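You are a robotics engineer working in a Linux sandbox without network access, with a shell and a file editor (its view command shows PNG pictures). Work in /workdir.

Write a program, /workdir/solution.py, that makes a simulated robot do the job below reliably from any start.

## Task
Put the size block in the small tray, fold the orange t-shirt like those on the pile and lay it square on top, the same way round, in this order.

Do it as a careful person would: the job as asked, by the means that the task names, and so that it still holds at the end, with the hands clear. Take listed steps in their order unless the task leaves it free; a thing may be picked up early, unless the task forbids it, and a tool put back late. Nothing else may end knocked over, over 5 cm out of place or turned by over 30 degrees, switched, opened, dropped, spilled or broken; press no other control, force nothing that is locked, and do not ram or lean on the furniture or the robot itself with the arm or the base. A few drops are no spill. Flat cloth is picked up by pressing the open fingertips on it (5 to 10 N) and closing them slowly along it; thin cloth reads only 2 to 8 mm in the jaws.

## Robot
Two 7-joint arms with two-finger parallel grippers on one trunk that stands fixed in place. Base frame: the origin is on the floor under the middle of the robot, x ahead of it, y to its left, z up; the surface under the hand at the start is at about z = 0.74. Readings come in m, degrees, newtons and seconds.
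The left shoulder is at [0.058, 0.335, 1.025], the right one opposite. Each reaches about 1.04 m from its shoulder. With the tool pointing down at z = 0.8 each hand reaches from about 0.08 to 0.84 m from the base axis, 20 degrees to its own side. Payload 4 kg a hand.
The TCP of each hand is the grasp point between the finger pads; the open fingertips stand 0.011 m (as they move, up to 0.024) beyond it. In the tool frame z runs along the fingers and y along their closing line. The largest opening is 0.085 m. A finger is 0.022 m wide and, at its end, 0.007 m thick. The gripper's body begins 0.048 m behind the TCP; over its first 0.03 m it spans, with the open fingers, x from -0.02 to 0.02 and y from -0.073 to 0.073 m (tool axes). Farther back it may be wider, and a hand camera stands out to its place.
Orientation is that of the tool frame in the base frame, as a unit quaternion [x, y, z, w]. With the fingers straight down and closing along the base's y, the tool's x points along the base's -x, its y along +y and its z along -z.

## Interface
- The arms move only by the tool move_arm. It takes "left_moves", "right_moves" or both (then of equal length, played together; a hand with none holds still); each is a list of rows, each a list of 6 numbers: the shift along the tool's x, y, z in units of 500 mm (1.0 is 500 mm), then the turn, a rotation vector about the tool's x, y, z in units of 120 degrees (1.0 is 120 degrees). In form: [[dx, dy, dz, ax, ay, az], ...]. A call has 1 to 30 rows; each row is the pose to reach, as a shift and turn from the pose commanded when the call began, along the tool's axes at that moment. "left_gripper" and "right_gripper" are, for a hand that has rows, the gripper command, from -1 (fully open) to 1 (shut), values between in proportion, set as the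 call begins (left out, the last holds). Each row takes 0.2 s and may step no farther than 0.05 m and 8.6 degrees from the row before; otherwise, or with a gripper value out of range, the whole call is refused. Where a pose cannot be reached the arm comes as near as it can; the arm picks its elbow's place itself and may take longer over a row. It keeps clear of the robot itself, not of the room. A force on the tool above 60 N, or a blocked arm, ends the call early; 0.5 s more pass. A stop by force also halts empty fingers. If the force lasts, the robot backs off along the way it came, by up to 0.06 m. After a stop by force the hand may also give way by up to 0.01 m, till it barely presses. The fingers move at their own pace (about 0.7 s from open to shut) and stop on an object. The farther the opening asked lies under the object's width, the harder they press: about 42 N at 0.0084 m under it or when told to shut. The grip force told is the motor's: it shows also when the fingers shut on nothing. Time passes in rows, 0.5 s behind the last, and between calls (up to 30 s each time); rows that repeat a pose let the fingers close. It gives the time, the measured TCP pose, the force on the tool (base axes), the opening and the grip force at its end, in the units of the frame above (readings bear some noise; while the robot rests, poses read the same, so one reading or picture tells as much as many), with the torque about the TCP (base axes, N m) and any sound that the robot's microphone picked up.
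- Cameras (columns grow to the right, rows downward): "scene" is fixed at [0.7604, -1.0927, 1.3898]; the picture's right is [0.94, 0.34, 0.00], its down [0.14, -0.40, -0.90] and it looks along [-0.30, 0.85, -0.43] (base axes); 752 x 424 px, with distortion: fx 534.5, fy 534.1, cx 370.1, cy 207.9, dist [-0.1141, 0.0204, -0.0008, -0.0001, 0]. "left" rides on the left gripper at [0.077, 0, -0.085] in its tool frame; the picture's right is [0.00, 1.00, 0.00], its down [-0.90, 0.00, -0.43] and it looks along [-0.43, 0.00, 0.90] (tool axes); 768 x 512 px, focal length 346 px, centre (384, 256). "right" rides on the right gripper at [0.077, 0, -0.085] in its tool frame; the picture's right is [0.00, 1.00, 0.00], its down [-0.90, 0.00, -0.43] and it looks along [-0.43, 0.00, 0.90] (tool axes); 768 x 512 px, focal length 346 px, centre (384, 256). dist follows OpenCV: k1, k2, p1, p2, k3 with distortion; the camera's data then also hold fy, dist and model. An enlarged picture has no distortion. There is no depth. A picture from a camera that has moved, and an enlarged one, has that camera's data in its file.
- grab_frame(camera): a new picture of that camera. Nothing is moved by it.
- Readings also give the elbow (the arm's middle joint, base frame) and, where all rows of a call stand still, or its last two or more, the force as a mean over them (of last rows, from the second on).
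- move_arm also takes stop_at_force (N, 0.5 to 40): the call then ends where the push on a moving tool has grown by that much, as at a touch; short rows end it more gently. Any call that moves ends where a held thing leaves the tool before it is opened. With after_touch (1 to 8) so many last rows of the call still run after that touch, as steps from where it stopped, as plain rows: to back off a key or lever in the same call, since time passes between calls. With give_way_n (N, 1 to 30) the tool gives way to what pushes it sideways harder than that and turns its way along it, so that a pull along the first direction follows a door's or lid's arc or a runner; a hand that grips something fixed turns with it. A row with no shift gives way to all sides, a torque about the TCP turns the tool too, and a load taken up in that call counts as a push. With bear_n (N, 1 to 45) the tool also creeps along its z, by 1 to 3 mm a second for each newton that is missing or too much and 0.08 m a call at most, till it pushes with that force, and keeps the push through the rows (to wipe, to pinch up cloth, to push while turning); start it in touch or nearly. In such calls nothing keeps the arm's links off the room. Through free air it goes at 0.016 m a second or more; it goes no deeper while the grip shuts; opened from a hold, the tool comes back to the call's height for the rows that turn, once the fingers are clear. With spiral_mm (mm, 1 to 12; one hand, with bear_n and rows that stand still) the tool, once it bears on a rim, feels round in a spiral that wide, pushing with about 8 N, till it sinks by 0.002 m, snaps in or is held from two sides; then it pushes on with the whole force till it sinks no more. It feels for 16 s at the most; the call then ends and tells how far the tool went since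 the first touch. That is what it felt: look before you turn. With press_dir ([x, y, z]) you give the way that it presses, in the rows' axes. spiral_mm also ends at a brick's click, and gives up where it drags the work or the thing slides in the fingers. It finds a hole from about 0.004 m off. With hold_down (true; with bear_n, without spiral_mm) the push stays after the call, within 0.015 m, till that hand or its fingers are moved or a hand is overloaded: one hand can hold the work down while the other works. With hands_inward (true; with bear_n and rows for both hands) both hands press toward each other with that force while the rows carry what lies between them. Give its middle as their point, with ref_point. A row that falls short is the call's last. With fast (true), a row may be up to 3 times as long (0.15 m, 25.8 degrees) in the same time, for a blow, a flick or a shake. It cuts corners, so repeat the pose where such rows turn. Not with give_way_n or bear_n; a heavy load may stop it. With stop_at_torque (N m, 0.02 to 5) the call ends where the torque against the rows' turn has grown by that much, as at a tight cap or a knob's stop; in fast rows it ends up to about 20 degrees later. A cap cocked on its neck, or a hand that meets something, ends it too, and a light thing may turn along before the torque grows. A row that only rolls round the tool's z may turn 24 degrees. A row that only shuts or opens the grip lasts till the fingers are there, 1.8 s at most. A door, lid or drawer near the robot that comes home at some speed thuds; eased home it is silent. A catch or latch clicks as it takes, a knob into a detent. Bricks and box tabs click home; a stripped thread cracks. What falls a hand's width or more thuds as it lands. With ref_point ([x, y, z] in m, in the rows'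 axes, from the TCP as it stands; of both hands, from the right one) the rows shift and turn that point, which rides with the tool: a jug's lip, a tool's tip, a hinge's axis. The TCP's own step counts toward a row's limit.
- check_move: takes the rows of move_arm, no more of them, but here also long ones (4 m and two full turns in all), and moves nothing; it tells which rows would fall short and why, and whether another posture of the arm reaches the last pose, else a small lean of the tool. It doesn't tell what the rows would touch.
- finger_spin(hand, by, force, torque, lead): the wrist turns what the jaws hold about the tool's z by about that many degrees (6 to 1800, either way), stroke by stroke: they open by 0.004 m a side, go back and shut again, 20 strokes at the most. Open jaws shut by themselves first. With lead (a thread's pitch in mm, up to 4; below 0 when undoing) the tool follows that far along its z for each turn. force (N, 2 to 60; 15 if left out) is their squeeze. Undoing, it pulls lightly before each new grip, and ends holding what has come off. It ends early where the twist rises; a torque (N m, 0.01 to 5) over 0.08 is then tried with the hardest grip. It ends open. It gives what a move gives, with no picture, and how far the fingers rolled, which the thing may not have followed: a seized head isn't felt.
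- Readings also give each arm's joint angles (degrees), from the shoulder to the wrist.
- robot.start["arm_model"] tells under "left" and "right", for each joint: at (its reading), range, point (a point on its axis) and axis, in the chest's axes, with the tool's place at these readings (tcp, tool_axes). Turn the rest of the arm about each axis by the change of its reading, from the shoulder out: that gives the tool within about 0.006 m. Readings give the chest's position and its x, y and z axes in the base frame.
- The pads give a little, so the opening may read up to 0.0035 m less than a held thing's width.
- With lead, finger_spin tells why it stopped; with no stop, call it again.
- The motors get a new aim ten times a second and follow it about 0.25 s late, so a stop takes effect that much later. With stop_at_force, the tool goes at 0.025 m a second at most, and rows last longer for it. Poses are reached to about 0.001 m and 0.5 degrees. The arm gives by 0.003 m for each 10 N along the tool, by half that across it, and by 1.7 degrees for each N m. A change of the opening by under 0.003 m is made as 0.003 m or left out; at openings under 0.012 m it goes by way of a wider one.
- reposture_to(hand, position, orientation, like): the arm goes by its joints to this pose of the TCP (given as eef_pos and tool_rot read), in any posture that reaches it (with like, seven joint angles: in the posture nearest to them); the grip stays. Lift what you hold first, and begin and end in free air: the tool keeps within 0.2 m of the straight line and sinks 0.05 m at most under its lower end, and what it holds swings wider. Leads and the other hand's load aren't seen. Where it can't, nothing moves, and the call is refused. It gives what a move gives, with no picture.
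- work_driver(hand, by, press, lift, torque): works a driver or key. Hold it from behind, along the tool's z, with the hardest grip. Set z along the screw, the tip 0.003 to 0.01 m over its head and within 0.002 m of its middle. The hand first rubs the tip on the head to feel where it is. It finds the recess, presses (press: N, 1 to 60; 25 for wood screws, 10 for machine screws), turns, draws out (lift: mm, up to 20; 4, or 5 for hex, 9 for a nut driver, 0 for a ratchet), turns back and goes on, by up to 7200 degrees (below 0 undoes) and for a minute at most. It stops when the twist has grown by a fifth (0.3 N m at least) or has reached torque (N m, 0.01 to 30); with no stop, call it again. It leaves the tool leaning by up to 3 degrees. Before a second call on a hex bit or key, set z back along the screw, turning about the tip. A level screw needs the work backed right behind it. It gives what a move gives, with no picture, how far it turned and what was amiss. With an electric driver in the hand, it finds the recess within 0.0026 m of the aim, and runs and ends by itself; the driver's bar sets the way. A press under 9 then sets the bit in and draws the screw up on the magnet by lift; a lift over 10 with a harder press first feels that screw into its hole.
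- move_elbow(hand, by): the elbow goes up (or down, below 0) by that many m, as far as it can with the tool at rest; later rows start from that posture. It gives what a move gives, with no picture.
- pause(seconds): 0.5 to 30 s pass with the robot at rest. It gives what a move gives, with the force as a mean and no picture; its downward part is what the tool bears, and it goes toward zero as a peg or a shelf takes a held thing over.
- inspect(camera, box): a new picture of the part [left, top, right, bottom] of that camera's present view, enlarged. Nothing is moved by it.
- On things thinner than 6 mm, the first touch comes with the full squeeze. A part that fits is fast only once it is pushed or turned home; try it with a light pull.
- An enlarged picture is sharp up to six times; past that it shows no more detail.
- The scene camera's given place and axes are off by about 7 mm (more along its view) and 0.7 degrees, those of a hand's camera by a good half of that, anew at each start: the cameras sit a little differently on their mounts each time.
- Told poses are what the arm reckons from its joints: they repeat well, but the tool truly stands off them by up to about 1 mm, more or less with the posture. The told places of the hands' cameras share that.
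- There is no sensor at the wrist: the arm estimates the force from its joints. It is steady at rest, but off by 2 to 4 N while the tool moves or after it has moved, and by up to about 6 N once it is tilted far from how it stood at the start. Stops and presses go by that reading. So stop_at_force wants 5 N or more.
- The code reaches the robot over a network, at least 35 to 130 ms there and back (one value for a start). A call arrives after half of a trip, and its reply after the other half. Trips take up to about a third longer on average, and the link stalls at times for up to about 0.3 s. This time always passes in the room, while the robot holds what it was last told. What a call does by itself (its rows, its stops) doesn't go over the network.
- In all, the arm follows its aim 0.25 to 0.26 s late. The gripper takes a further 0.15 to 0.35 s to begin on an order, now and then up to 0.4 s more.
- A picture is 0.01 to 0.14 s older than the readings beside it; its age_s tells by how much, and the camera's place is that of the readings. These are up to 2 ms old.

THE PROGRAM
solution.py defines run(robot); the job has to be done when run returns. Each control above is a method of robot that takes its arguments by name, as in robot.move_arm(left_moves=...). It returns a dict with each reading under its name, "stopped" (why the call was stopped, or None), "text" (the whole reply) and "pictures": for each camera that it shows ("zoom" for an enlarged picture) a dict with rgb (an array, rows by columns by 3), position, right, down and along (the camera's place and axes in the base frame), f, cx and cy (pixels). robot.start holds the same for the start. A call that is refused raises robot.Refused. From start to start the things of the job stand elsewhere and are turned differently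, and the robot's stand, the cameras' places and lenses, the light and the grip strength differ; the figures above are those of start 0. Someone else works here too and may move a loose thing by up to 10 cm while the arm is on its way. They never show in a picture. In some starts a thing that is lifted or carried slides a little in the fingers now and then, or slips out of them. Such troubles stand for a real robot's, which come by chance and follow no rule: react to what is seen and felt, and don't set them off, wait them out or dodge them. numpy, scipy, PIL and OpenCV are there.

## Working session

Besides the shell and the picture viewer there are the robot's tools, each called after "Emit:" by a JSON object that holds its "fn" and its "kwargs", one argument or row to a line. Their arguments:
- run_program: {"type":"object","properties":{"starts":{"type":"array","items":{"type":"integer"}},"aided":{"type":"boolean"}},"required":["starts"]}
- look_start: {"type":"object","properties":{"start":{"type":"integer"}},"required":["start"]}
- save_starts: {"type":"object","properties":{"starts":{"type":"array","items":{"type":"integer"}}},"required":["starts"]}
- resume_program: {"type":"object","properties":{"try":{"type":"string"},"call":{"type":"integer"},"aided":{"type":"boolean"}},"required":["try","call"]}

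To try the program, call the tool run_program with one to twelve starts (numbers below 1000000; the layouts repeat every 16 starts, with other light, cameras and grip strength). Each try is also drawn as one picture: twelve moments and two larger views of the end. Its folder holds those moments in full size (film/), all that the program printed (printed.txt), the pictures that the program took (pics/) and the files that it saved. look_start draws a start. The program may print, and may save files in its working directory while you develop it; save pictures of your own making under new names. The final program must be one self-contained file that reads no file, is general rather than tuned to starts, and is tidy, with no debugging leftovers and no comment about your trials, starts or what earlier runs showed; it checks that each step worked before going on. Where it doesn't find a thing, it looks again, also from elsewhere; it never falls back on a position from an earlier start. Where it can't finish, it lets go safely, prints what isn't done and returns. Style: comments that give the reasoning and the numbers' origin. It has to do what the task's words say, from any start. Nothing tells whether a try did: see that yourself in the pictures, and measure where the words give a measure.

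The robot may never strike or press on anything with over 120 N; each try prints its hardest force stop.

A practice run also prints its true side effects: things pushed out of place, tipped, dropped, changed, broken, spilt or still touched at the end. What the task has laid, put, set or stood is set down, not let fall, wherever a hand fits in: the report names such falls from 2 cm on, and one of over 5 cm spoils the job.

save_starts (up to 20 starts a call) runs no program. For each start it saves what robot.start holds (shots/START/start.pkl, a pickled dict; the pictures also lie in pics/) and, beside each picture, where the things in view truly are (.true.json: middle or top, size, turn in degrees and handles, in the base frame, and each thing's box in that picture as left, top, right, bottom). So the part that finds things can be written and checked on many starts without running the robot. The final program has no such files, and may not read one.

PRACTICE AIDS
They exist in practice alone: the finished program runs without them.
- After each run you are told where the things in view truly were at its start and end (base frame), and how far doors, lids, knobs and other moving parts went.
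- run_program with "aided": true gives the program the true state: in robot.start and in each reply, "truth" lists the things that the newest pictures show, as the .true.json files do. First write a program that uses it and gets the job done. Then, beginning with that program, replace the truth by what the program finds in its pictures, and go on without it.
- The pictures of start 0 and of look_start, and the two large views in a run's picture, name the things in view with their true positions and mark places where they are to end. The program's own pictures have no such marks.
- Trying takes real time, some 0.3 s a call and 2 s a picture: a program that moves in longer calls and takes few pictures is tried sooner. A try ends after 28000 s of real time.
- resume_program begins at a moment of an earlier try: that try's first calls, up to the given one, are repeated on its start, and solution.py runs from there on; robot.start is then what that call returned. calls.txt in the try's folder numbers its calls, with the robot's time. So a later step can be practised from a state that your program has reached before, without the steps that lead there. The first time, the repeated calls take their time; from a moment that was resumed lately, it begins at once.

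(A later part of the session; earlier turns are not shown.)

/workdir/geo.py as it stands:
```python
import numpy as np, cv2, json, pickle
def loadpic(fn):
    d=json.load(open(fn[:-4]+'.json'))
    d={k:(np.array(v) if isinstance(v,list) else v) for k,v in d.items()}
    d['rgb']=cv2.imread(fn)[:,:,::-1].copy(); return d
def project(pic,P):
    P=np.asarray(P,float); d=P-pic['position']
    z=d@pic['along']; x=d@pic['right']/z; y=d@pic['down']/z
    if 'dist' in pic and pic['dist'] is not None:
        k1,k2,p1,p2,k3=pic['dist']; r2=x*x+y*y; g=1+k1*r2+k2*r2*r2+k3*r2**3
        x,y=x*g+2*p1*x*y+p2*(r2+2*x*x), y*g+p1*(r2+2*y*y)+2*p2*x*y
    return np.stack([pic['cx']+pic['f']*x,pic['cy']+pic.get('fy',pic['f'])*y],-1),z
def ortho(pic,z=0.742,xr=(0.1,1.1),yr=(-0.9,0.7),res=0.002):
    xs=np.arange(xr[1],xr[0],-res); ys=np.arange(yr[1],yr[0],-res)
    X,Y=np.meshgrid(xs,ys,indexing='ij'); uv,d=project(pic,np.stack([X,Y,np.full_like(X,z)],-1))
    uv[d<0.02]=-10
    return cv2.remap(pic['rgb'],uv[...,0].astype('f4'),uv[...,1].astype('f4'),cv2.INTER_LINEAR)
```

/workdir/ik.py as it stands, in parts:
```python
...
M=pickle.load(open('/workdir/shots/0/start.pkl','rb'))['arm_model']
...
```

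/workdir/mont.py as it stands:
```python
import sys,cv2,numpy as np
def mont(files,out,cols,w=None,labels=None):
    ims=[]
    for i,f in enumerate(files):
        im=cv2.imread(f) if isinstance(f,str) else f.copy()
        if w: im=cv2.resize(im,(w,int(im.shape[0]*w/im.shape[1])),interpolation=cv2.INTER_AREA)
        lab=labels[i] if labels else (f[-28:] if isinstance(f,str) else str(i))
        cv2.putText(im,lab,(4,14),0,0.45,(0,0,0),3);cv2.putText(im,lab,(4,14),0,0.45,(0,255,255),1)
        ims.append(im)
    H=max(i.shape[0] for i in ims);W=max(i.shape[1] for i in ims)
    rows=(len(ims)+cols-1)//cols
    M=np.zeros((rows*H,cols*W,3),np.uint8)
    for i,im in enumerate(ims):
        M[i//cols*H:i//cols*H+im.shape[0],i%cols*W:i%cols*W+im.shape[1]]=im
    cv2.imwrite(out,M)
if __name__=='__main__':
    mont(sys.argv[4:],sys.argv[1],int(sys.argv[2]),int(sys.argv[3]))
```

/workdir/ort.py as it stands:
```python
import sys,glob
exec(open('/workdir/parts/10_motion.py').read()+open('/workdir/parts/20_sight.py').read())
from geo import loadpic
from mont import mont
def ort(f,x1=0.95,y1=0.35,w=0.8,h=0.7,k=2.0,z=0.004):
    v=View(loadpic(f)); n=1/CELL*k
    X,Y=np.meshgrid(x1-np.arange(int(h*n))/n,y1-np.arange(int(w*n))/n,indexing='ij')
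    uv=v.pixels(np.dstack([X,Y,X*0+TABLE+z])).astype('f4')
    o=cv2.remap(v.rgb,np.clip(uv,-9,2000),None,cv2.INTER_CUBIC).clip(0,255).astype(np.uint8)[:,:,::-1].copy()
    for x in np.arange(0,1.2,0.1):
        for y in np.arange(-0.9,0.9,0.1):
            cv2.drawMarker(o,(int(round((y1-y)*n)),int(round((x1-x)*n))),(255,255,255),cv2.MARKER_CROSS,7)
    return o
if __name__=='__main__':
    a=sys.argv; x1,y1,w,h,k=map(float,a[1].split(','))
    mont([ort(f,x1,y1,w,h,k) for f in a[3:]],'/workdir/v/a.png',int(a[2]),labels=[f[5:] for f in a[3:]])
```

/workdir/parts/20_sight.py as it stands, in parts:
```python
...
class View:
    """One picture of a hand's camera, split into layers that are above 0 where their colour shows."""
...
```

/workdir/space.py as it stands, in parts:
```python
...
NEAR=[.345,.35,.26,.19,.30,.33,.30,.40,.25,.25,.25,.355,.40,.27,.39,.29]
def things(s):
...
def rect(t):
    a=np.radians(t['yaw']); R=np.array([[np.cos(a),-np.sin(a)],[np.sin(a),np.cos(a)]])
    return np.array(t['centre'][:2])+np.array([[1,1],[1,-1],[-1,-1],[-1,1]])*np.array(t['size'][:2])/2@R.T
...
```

View /workdir/v/a.png

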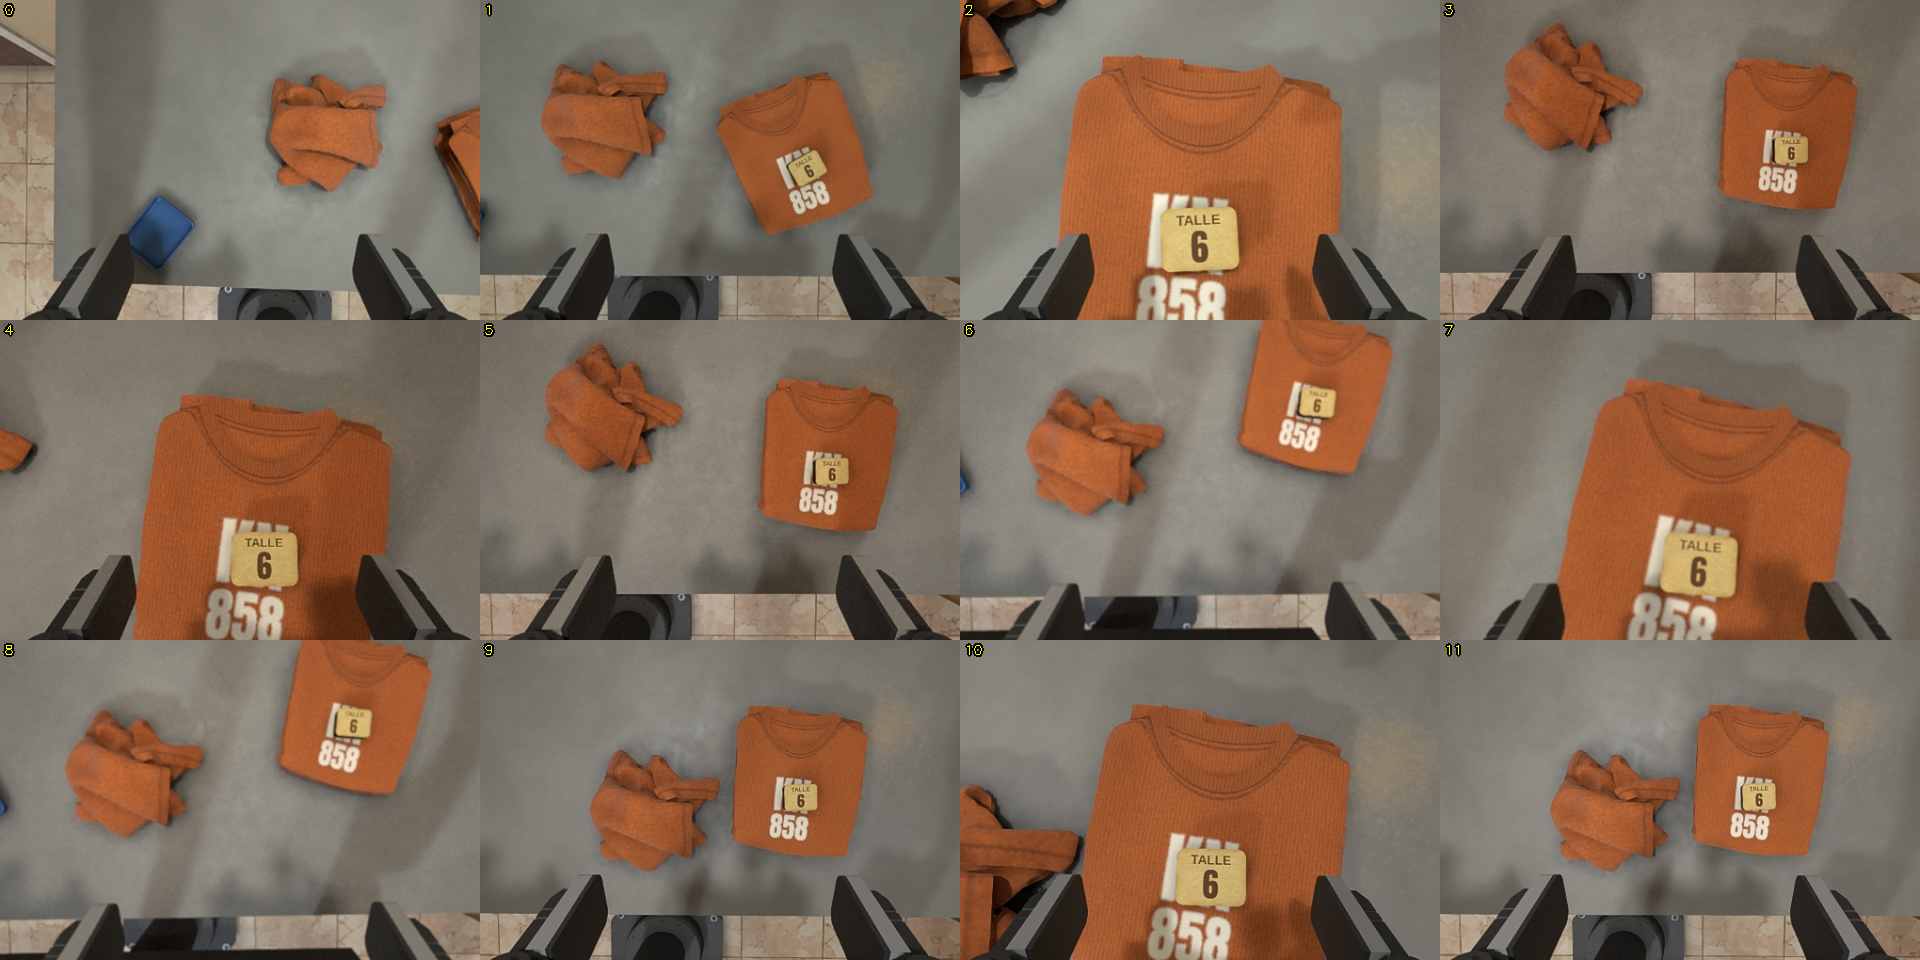

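```bash
cd /workdir && for s in 16 26 27; do grep -B9 -m1 '^trouble' runs/019_start$s/log.txt | cut -c1-150; done; cat > t1.py <<'E'
exec(''.join(open('parts/%s.py'%n).read() for n in ('10_motion','20_sight')))
from geo import loadpic
from space import NEAR,things,rect
from mont import mont
import glob
ims=[]
for s,k in ((16,6),(21,5),(26,5),(27,5)):
    F=sorted(glob.glob(f'runs/019_start{s}/pics/*_right.png'))
    g=View(loadpic(F[1]),0.085).grey; p=loadpic(F[k]); v=View(p,0.085,g)
    r,gg,b=np.moveaxis(cv2.GaussianBlur(p['rgb'].astype('f4'),(0,0),0.7)/g,-1,0)
    hue=(gg-b)/np.maximum(r-b,0.01); warm=(r-b)/(r+b)
    ims.append(cv2.applyColorMap(np.clip(hue*255,0,255).astype('u1')*(warm>0.14),cv2.COLORMAP_TURBO)[180:400,250:520])
    m=(hue>0.45)&(warm>0.14); m[:200]=0; m[380:]=0;m[:,:320]=0;m[:,450:]=0
    print(s,g,np.percentile(hue[m],[10,50,90]),np.percentile(warm[m],[10,50,90]),np.percentile(hue[warm>0.4],[10,50,90,99]))
from ort import ort
for s,n in ((16,'102'),(17,None),(23,None),(28,None)):
    calls=sorted(glob.glob(f'runs/019_start{s}/pics/*.png'))
    names=[c.split('/')[-1] for c in calls]
    f=[c for i,c in enumerate(calls) if 'right' in c and i>0 and 'right' in calls[i-1] and 'right' in calls[i-2]][-1]
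    T=things(s%16)['folded orange t-shirt']; c=T['centre']; x1,y1=c[0]+0.17,c[1]+0.17
    o=ort(f,x1,y1,0.34,0.34,2.8,0.062); P=rect(T)
    cv2.polylines(o,[np.round(np.stack([y1-P[:,1],x1-P[:,0]],-1)*1400).astype(int)],True,(0,255,0),1); ims.append(o)
mont(ims,'v/a.png',4,476)
E
python t1.py
```

```text
tray [0.452 0.259] 140.21930686905864 [0.058 0.048] block [ 0.551 -0.363] 117.02940611158903 [0.024 0.021] 0.06999999999999999
    35.5 w  62 move 6 rows  l [0.38, 0.579, 1.201] F0.9 w0.0852 r [0.538, -0.369, 0.996] F-0.8 w0.0852
    36.5 w  64 move 2 rows  l [0.381, 0.578, 1.201] F0.6 w0.0852 r [0.539, -0.369, 0.916] F1.5 w0.0852
  close look [ 0.551 -0.363] (array([ 0.552, -0.362]), 118.992919224567, array([0.025, 0.021]))
    37.8 w  67 move 2 rows  l [0.381, 0.578, 1.201] F0.3 w0.0852 r [0.545, -0.366, 0.85] F2.2 w0.0732
    40.0 w  72 move 7 rows stopped in row 4 (right hand): the force on the tool changed by as much as was asked; the commanded pose now lies on the ro
    40.8 w  74 move 1 rows  l [0.381, 0.578, 1.201] F-0.1 w0.0852 r [0.545, -0.366, 0.826] F-1.4 w0.0732
    42.2 w  78 hold 0.03555929870910605  l [0.381, 0.578, 1.201] F-0.2 w0.0852 r [0.545, -0.366, 0.826] F-1.5 w0.0353
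    43.4 w  82 move 3 rows  l [0.381, 0.578, 1.201] F0.0 w0.0852 r [0.545, -0.366, 0.89] F-0.7 w0.0353
trouble the block is not in the fingers
tray [0.468 0.221] 27.135142541985747 [0.057 0.048] block [ 0.564 -0.41 ] 89.12593473124932 [0.023 0.021] 0.08999999999999998
    32.4 w  55 move 6 rows  l [0.382, 0.58, 1.201] F0.7 w0.0852 r [0.55, -0.411, 1.016] F-1.2 w0.0852
    33.7 w  57 move 2 rows  l [0.382, 0.58, 1.201] F0.4 w0.0852 r [0.55, -0.409, 0.936] F-1.3 w0.0852
  close look [ 0.564 -0.41 ] (array([ 0.562, -0.415]), 176.2209191658178, array([0.02 , 0.018]))
    35.4 w  61 move 2 rows  l [0.382, 0.58, 1.201] F0.5 w0.0852 r [0.555, -0.414, 0.87] F-2.4 w0.0584
    38.2 w  66 move 8 rows stopped in row 7 (right hand): the force on the tool changed by as much as was asked; the commanded pose now lies on the ro
    39.0 w  69 move 1 rows  l [0.382, 0.58, 1.201] F0.3 w0.0852 r [0.554, -0.415, 0.83] F-1.8 w0.0584
    40.4 w  72 hold 0.021307350785134675  l [0.382, 0.58, 1.201] F0.3 w0.0852 r [0.554, -0.415, 0.831] F-1.5 w0.0508
    41.4 w  74 move 2 rows  l [0.382, 0.58, 1.201] F0.2 w0.0852 r [0.554, -0.414, 0.89] F-1.5 w0.0508
trouble the block is not in the fingers
tray [0.602 0.302] 29.935851643863785 [0.056 0.048] block [ 0.563 -0.331] 93.40301144056724 [0.022 0.019] 0.09499999999999999
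    32.4 w  46 move 6 rows  l [0.382, 0.579, 1.2] F3.6 w0.0851 r [0.546, -0.332, 1.021] F-2.4 w0.0851
    33.6 w  48 move 2 rows  l [0.382, 0.579, 1.2] F1.4 w0.0851 r [0.548, -0.332, 0.941] F-3.0 w0.0851
  close look [ 0.563 -0.331] (array([ 0.566, -0.334]), 91.28563259380245, array([0.019, 0.019]))
    34.9 w  50 move 2 rows  l [0.382, 0.579, 1.199] F2.1 w0.0851 r [0.558, -0.335, 0.875] F-1.1 w0.0605
    38.0 w  55 move 8 rows stopped in row 7 (right hand): the force on the tool changed by as much as was asked; the commanded pose now lies on the ro
    38.8 w  57 move 1 rows  l [0.382, 0.579, 1.199] F1.1 w0.0851 r [0.558, -0.333, 0.829] F-1.8 w0.0605
    40.2 w  60 hold 0.023013374248470962  l [0.382, 0.579, 1.199] F1.1 w0.0851 r [0.558, -0.334, 0.83] F-1.2 w0.0499
    41.7 w  63 move 3 rows  l [0.382, 0.579, 1.199] F0.7 w0.0851 r [0.557, -0.335, 0.89] F-3.0 w0.0499
trouble the block is not in the fingers
16 [147.02025 145.6768  135.12762] [0.60268362 0.70881391 0.72337769] [0.23539409 0.24982424 0.3351255 ] [0.33973384 0.3524566  0.35884083 0.36671094]
21 [146.31036 138.24995 125.40613] [0.56723166 0.7038126  0.72549456] [0.23706419 0.25828043 0.36317564] [0.33799489 0.3548193  0.3691203  0.5153351 ]
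26 [137.29155 132.1953  122.16438] [0.57446838 0.70242041 0.72158093] [0.24096158 0.25584689 0.33128703] [0.33830339 0.35168631 0.36496236 0.51285086]
27 [140.39554 136.33023 128.4968 ] [0.59728997 0.7093268  0.72444798] [0.23008226 0.24777022 0.33477797] [0.33692015 0.35339117 0.3611358  0.36847687]Traceback (most recent call last):
  File "/workdir/t1.py", line 21, in <module>
    o=ort(f,x1,y1,0.34,0.34,2.8,0.062); P=rect(T)
  File "/workdir/ort.py", line 6, in ort
    v=View(loadpic(f)); n=1/CELL*k
TypeError: View.__init__() missing 1 required positional argument: 'jaws'
```

View /workdir/v/a.png

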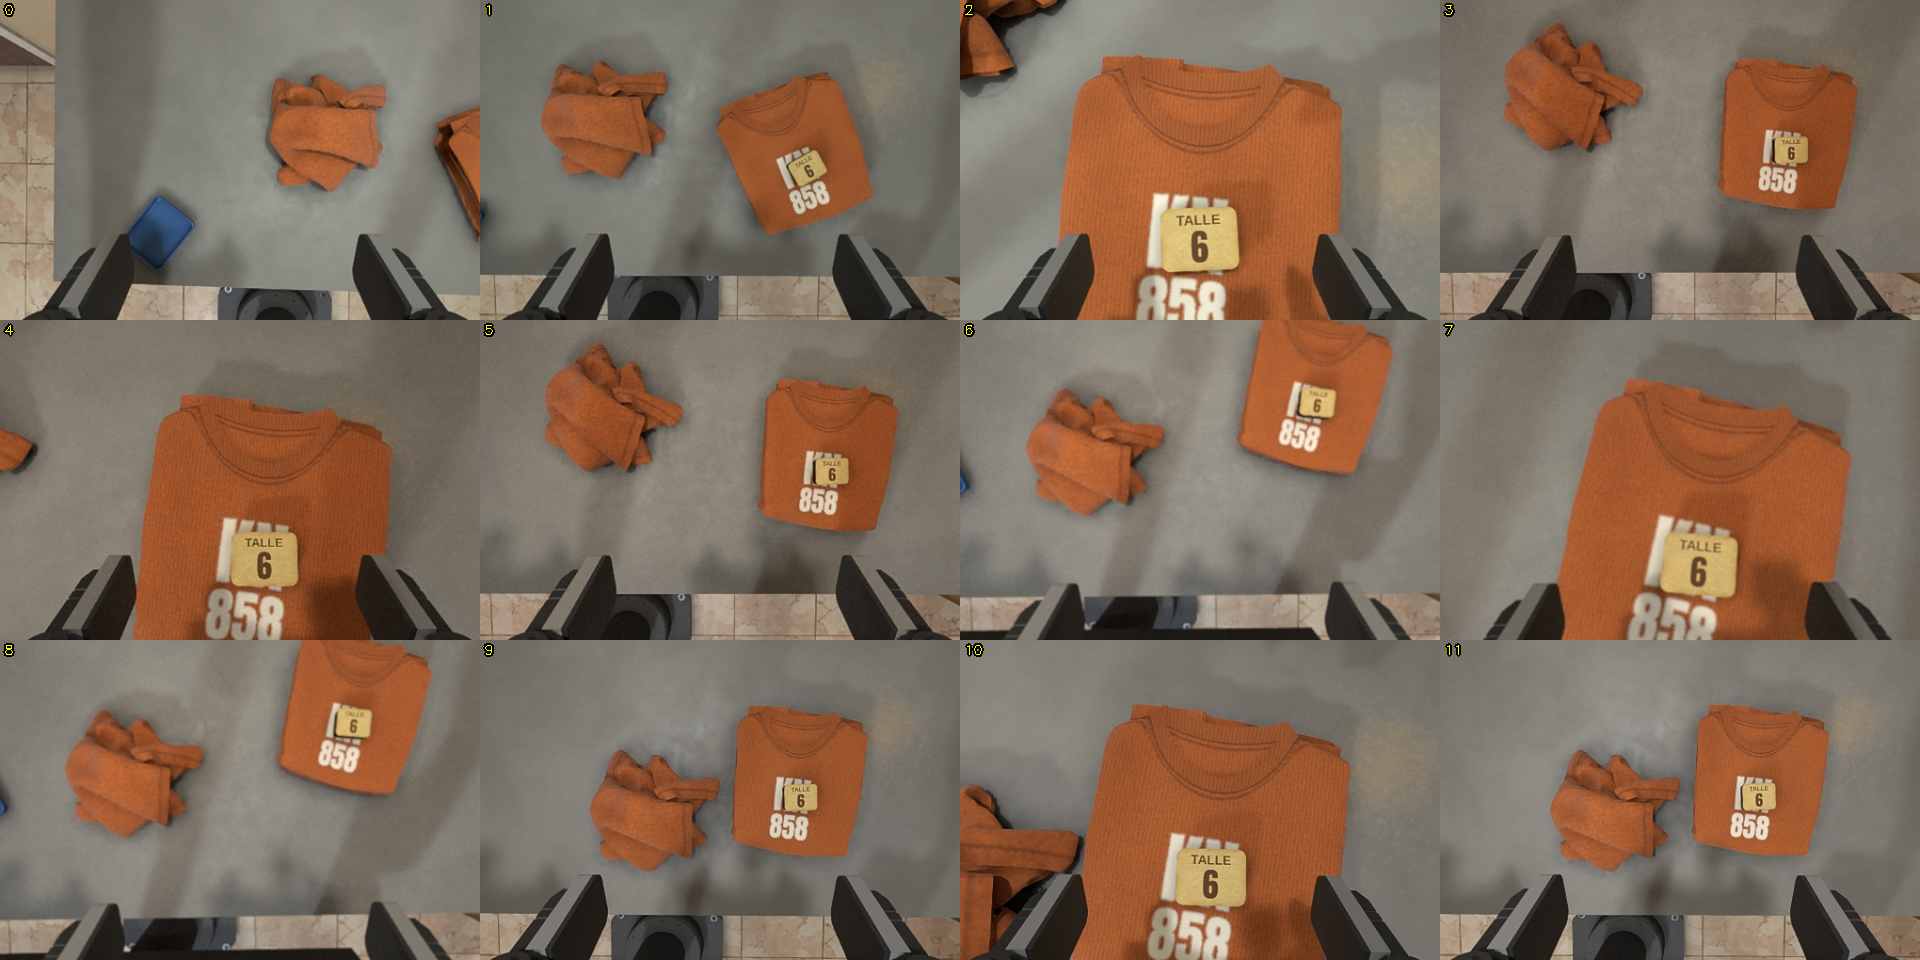

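```bash
cd /workdir && cat > ort.py <<'E'
import sys,glob,cv2,numpy as np
from geo import loadpic,project
from mont import mont
def ort(f,x1=0.95,y1=0.35,w=0.8,h=0.7,k=2.0,z=0.004,marks=True):
    p=loadpic(f); n=500*k
    X,Y=np.meshgrid(x1-np.arange(int(h*n))/n,y1-np.arange(int(w*n))/n,indexing='ij')
    uv=project(p,np.dstack([X,Y,X*0+0.74+z]))[0].astype('f4')
    o=cv2.remap(p['rgb'],np.clip(uv,-9,2000),None,cv2.INTER_CUBIC)[:,:,::-1].copy()
    if marks:
      for x in np.arange(0,1.2,0.1):
        for y in np.arange(-0.9,0.9,0.1):
            cv2.drawMarker(o,(int(round((y1-y)*n)),int(round((x1-x)*n))),(255,255,255),cv2.MARKER_CROSS,7)
    return o
if __name__=='__main__':
    a=sys.argv; x1,y1,w,h,k=map(float,a[1].split(','))
    mont([ort(f,x1,y1,w,h,k) for f in a[3:]],'/workdir/v/a.png',int(a[2]),labels=[f[5:] for f in a[3:]])
E
grep -E 'close look|^tray|hold|stopped' runs/019_start16/log.txt | head -14 | cut -c1-330; cat > t1.py <<'E'
import glob,cv2,numpy as np
from space import NEAR,things,rect
from mont import mont
from ort import ort
ims=[]
for s,n in ((16,'102'),(17,None),(23,None),(28,None)):
    calls=sorted(glob.glob(f'runs/019_start{s}/pics/*.png'))
    f=[c for i,c in enumerate(calls) if 'right' in c and i>0 and 'right' in calls[i-1] and 'right' in calls[i-2]][-1]
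    T=things(s%16)['folded orange t-shirt']; c=T['centre']; x1,y1=c[0]+0.17,c[1]+0.17
    o=ort(f,x1,y1,0.34,0.34,2.8,0.062); P=rect(T)
    cv2.polylines(o,[np.round(np.stack([y1-P[:,1],x1-P[:,0]],-1)*1400).astype(int)],True,(0,255,0),1); ims.append(o)
ims+=[f'runs/019_start16/pics/{n}_right.png' for n in ('025','041','045','071')]
mont(ims,'v/a.png',4,476)
E
python t1.py
```

```text
tray [0.452 0.259] 140.21930686905864 [0.058 0.048] block [ 0.551 -0.363] 117.02940611158903 [0.024 0.021] 0.06999999999999999
  close look [ 0.551 -0.363] (array([ 0.552, -0.362]), 118.992919224567, array([0.025, 0.021]))
    40.0 w  72 move 7 rows stopped in row 4 (right hand): the force on the tool changed by as much as was asked; the commanded pose now lies on the row's line, as far along as the tool got l [0.381, 0.578, 1.201] F-0.2 w0.0852 r [0.545, -0.366, 0.819] F0.7 w0.0732
    42.2 w  78 hold 0.03555929870910605  l [0.381, 0.578, 1.201] F-0.2 w0.0852 r [0.545, -0.366, 0.826] F-1.5 w0.0353
tray [0.452 0.259] 140.2448666907901 [0.057 0.048] block [ 0.603 -0.369] 22.988673141372633 [0.02 0.02] 0.07499999999999998
  close look [ 0.603 -0.369] (array([ 0.603, -0.37 ]), 23.344499385128255, array([0.02 , 0.019]))
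    59.5 w 112 move 8 rows stopped in row 5 (right hand): the force on the tool changed by as much as was asked; the commanded pose now lies on the row's line, as far along as the tool got l [0.382, 0.581, 1.2] F0.1 w0.0852 r [0.596, -0.374, 0.822] F0.0 w0.0605
    61.7 w 118 hold 0.023430868291139356  l [0.382, 0.58, 1.2] F0.3 w0.0852 r [0.595, -0.374, 0.829] F-0.2 w0.0499
    65.9 w 127 move 9 rows stopped in row 4 (right hand): the force on the tool changed by as much as was asked; the commanded pose now lies on the row's line, as far along as the tool got l [0.382, 0.581, 1.2] F0.6 w0.0852 r [0.596, -0.373, 0.829] F-0.2 w0.0499
    67.1 w 129 hold 0.0699  l [0.382, 0.581, 1.2] F0.6 w0.0852 r [0.596, -0.373, 0.83] F-0.4 w0.0696
tray [0.453 0.26 ] 140.1717710159985 [0.057 0.048] block [ 0.603 -0.366] 111.76828528602653 [0.022 0.02 ] 0.07499999999999998
  close look [ 0.603 -0.366] (array([ 0.603, -0.367]), 108.40540237336853, array([0.021, 0.021]))
    85.2 w 161 move 7 rows stopped in row 5 (right hand): the force on the tool changed by as much as was asked; the commanded pose now lies on the row's line, as far along as the tool got l [0.379, 0.58, 1.201] F-0.7 w0.0852 r [0.597, -0.37, 0.822] F0.8 w0.0643
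    87.4 w 167 hold 0.02676186855544848  l [0.379, 0.58, 1.201] F-0.8 w0.0852 r [0.595, -0.369, 0.828] F0.2 w0.0499
```

View /workdir/v/a.png

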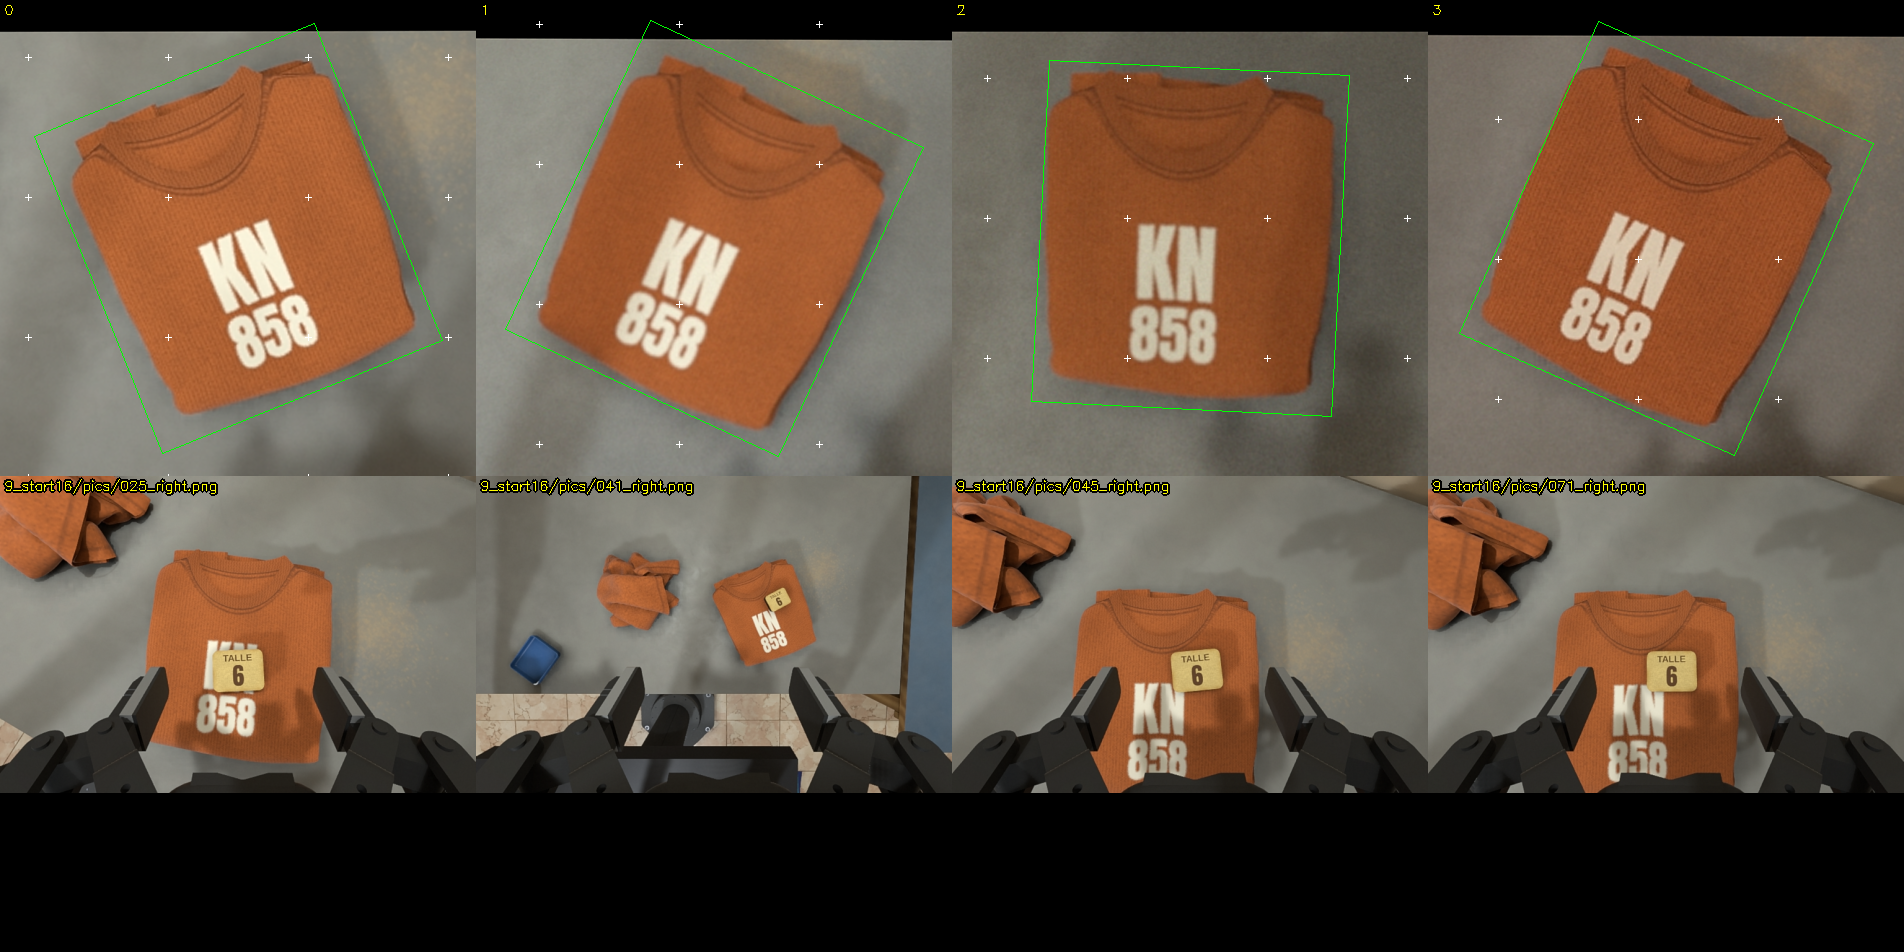

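```bash
cd /workdir && for s in 15 5 6; do echo == $s; cut -c1-170 runs/005_start$s/printed.txt | grep -v '^\.\.\.' | grep -E '^    \[|shut|laid|survey' | cut -c1-200; done; python - <<'E'
from ik import M
print(M['left']['range'])
E
python mont.py v/a.png 3 620 runs/005_start15/pics/031_left.png runs/005_start5/pics/031_left.png runs/005_start6/pics/031_left.png
```

```text
== 15
shut clock 7.7 wall 59 stop None ('l', [0.5836, -0.0531, 0.8005], [1.0, 0.0, 1.7], 0.0053) ('r', [0.5001, -0.2813, 0.9804], [0.6, -0.6, 2.0], 0.0851)
    [[0.51, -0.131, 1.431], [0.509, -0.14, 1.173], [0.487, -0.034, 0.967], [0.594, -0.112, 1.099]] [0.535, -0.06, 1.021] 0.09 1.452
    [[0.51, -0.131, 1.43], [0.525, -0.144, 1.174], [0.496, -0.061, 0.964], [0.606, -0.099, 1.101]] [0.544, -0.064, 1.021] 0.09 1.451
shut clock 16.4 wall 190 stop None ('l', [0.5206, -0.0538, 1.4203], [1.6, -2.2, 1.2], 0.0049) ('r', [0.4957, -0.0562, 0.9789], [1.4, -0.4, 2.6], 0.0023)
    [[0.46, -0.006, 0.939], [0.577, -0.009, 1.125], [0.519, -0.049, 1.43], [0.531, 0.032, 0.973]] [0.563, -0.082, 1.225] 0.09 1.47
    [[0.455, -0.016, 0.939], [0.577, -0.009, 1.125], [0.519, -0.049, 1.43], [0.53, 0.028, 0.972]] [0.564, -0.081, 1.225] 0.09 1.47
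shut clock 26.1 wall 335 stop None ('l', [0.4535, -0.0209, 0.9537], [2.8, -0.9, 1.2], 0.0023) ('r', [0.519, -0.0567, 1.4499], [1.2, -0.2, 0.4], 0.0023)
    [[0.65, 0.152, 1.145], [0.716, -0.045, 0.968], [0.652, -0.239, 1.234], [0.679, -0.004, 0.824]] [0.668, -0.218, 1.008] 0.24 1.274
laid clock 35.6 wall 433 stop None ('l', [0.35, 0.1795, 0.7896], [0.7, -0.5, 0.9], 0.0023) ('r', [0.3499, -0.2899, 0.79], [3.0, 0.3, 0.7], 0.0023)
survey clock 39.8 wall 454 stop None ('l', [0.5111, 0.0729, 1.0784], [-2.1, -0.5, 1.0], 0.0505) ('r', [0.5097, -0.1863, 1.0796], [-1.3, -1.0, -0.5], 0.0502)
    [[0.365, 0.2, 0.742], [0.559, -0.001, 0.756], [0.331, -0.31, 0.742], [0.69, 0.067, 0.746]] [0.587, -0.2, 0.742] 0.64 0.78
== 5
shut clock 7.5 wall 11 stop None ('l', [0.6314, -0.0826, 0.9364], [-1.8, 0.3, 2.0], 0.0) ('r', [0.4891, -0.341, 1.037], [-0.6, -1.4, -0.1], 0.0852)
    [[0.631, -0.183, 0.775], [0.629, -0.158, 0.741], [0.689, -0.113, 0.741], [0.656, -0.268, 0.751]] [0.727, -0.174, 0.742] 0.17 0.831
    [[0.631, -0.183, 0.775], [0.629, -0.158, 0.741], [0.689, -0.113, 0.741], [0.656, -0.268, 0.751]] [0.727, -0.174, 0.742] 0.17 0.831
shut clock 14.2 wall 20 stop None ('l', [0.5213, -0.1359, 1.4205], [0.6, 1.6, 0.3], 0.0) ('r', [0.49, -0.3406, 1.0305], [-1.1, -0.7, 0.0], 0.0)
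    [[0.631, -0.183, 0.775], [0.629, -0.158, 0.741], [0.689, -0.113, 0.741], [0.656, -0.268, 0.751]] [0.727, -0.174, 0.742] 0.17 0.831
    [[0.631, -0.183, 0.775], [0.629, -0.158, 0.741], [0.689, -0.113, 0.741], [0.656, -0.268, 0.751]] [0.727, -0.174, 0.742] 0.17 0.831
shut clock 25.6 wall 103 stop None ('l', [0.6388, -0.1628, 0.7838], [1.2, 4.7, 35.9], 0.0092) ('r', [0.488, -0.3381, 1.0358], [-0.7, -0.5, -0.8], 0.0)
    [[0.62, -0.218, 0.776], [0.624, -0.176, 0.741], [0.699, -0.156, 0.741], [0.625, -0.309, 0.745]] [0.728, -0.224, 0.742] 0.17 0.851
laid clock 27.7 wall 149 stop None ('l', [0.6593, -0.0983, 0.8344], [0.2, 1.4, 0.0], 0.0092) ('r', [0.4902, -0.3397, 1.0356], [0.6, -1.3, -0.1], 0.0)
survey clock 32.5 wall 183 stop None ('l', [0.5513, -0.0068, 1.0795], [-1.0, -0.1, 0.2], 0.0504) ('r', [0.5507, -0.2672, 1.0806], [-0.4, -0.3, 0.0], 0.0501)
    [[0.62, -0.181, 0.764], [0.649, -0.14, 0.741], [0.711, -0.139, 0.741], [0.617, -0.269, 0.756]] [0.728, -0.212, 0.742] 0.19 0.832
== 6
shut clock 7.5 wall 61 stop None ('l', [0.4806, -0.01, 0.8009], [-1.0, -2.7, 0.8], 0.0043) ('r', [0.5, -0.2805, 0.9801], [4.1, -0.2, 0.0], 0.0853)
    [[0.514, -0.024, 1.43], [0.499, -0.026, 1.171], [0.466, -0.002, 0.964], [0.605, -0.014, 1.101]] [0.534, 0.057, 1.021] 0.09 1.452
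    [[0.514, -0.024, 1.431], [0.495, -0.03, 1.173], [0.46, 0.001, 0.964], [0.602, -0.019, 1.101]] [0.53, 0.049, 1.022] 0.08 1.453
shut clock 16.1 wall 166 stop None ('l', [0.5212, 0.0505, 1.4198], [-2.1, 0.7, -2.8], 0.0043) ('r', [0.4606, 0.0056, 0.9775], [2.3, 1.2, -2.3], 0.0029)
    [[0.494, 0.146, 0.955], [0.556, 0.136, 1.132], [0.519, 0.033, 1.44], [0.512, 0.051, 0.985]] [0.471, 0.132, 1.255] 0.08 1.478
    [[0.498, 0.143, 0.955], [0.561, 0.131, 1.132], [0.519, 0.033, 1.44], [0.512, 0.047, 0.985]] [0.47, 0.13, 1.254] 0.08 1.478
shut clock 29.1 wall 325 stop None ('l', [0.4976, 0.1384, 0.9705], [-0.8, 0.6, -1.7], 0.0023) ('r', [0.5197, 0.0516, 1.4504], [2.1, 1.4, -1.6], 0.0029)
    [[0.682, 0.285, 1.163], [0.73, 0.083, 0.975], [0.682, -0.185, 1.22], [0.695, 0.118, 0.837]] [0.647, -0.107, 1.005] 0.2 1.251
laid clock 36.7 wall 407 stop None ('l', [0.722, 0.2812, 1.0913], [-0.4, -1.2, -1.5], 0.0023) ('r', [0.7337, -0.1797, 1.0854], [1.7, -0.3, -2.3], 0.0029)
survey clock 43.4 wall 444 stop None ('l', [0.6532, 0.248, 1.0952], [-0.6, 0.2, -0.4], 0.0499) ('r', [0.6899, -0.1584, 1.1102], [1.2, -0.7, -1.7], 0.0496)
    [[0.737, 0.315, 0.742], [0.792, 0.096, 0.742], [0.659, -0.17, 0.742], [0.732, 0.14, 0.741]] [0.714, -0.103, 0.741] 0.29 0.797
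[[-175.0, 175.0], [-126.0, 126.0], [-175.0, 175.0], [2.0, 145.0], [-175.0, 175.0], [-117.0, 117.0], [-175.0, 175.0]][ WARN:0@0.035] global loadsave.cpp:275 findDecoder imread_('runs/005_start5/pics/031_left.png'): can't open/read file: check file path/integrity
Traceback (most recent call last):
  File "/workdir/mont.py", line 17, in <module>
    mont(sys.argv[4:],sys.argv[1],int(sys.argv[2]),int(sys.argv[3]))
    ~~~~^^^^^^^^^^^^^^^^^^^^^^^^^^^^^^^^^^^^^^^^^^^^^^^^^^^^^^^^^^^^
  File "/workdir/mont.py", line 6, in mont
    if w: im=cv2.resize(im,(w,int(im.shape[0]*w/im.shape[1])),interpolation=cv2.INTER_AREA)
                                  ^^^^^^^^
AttributeError: 'NoneType' object has no attribute 'shape'
```

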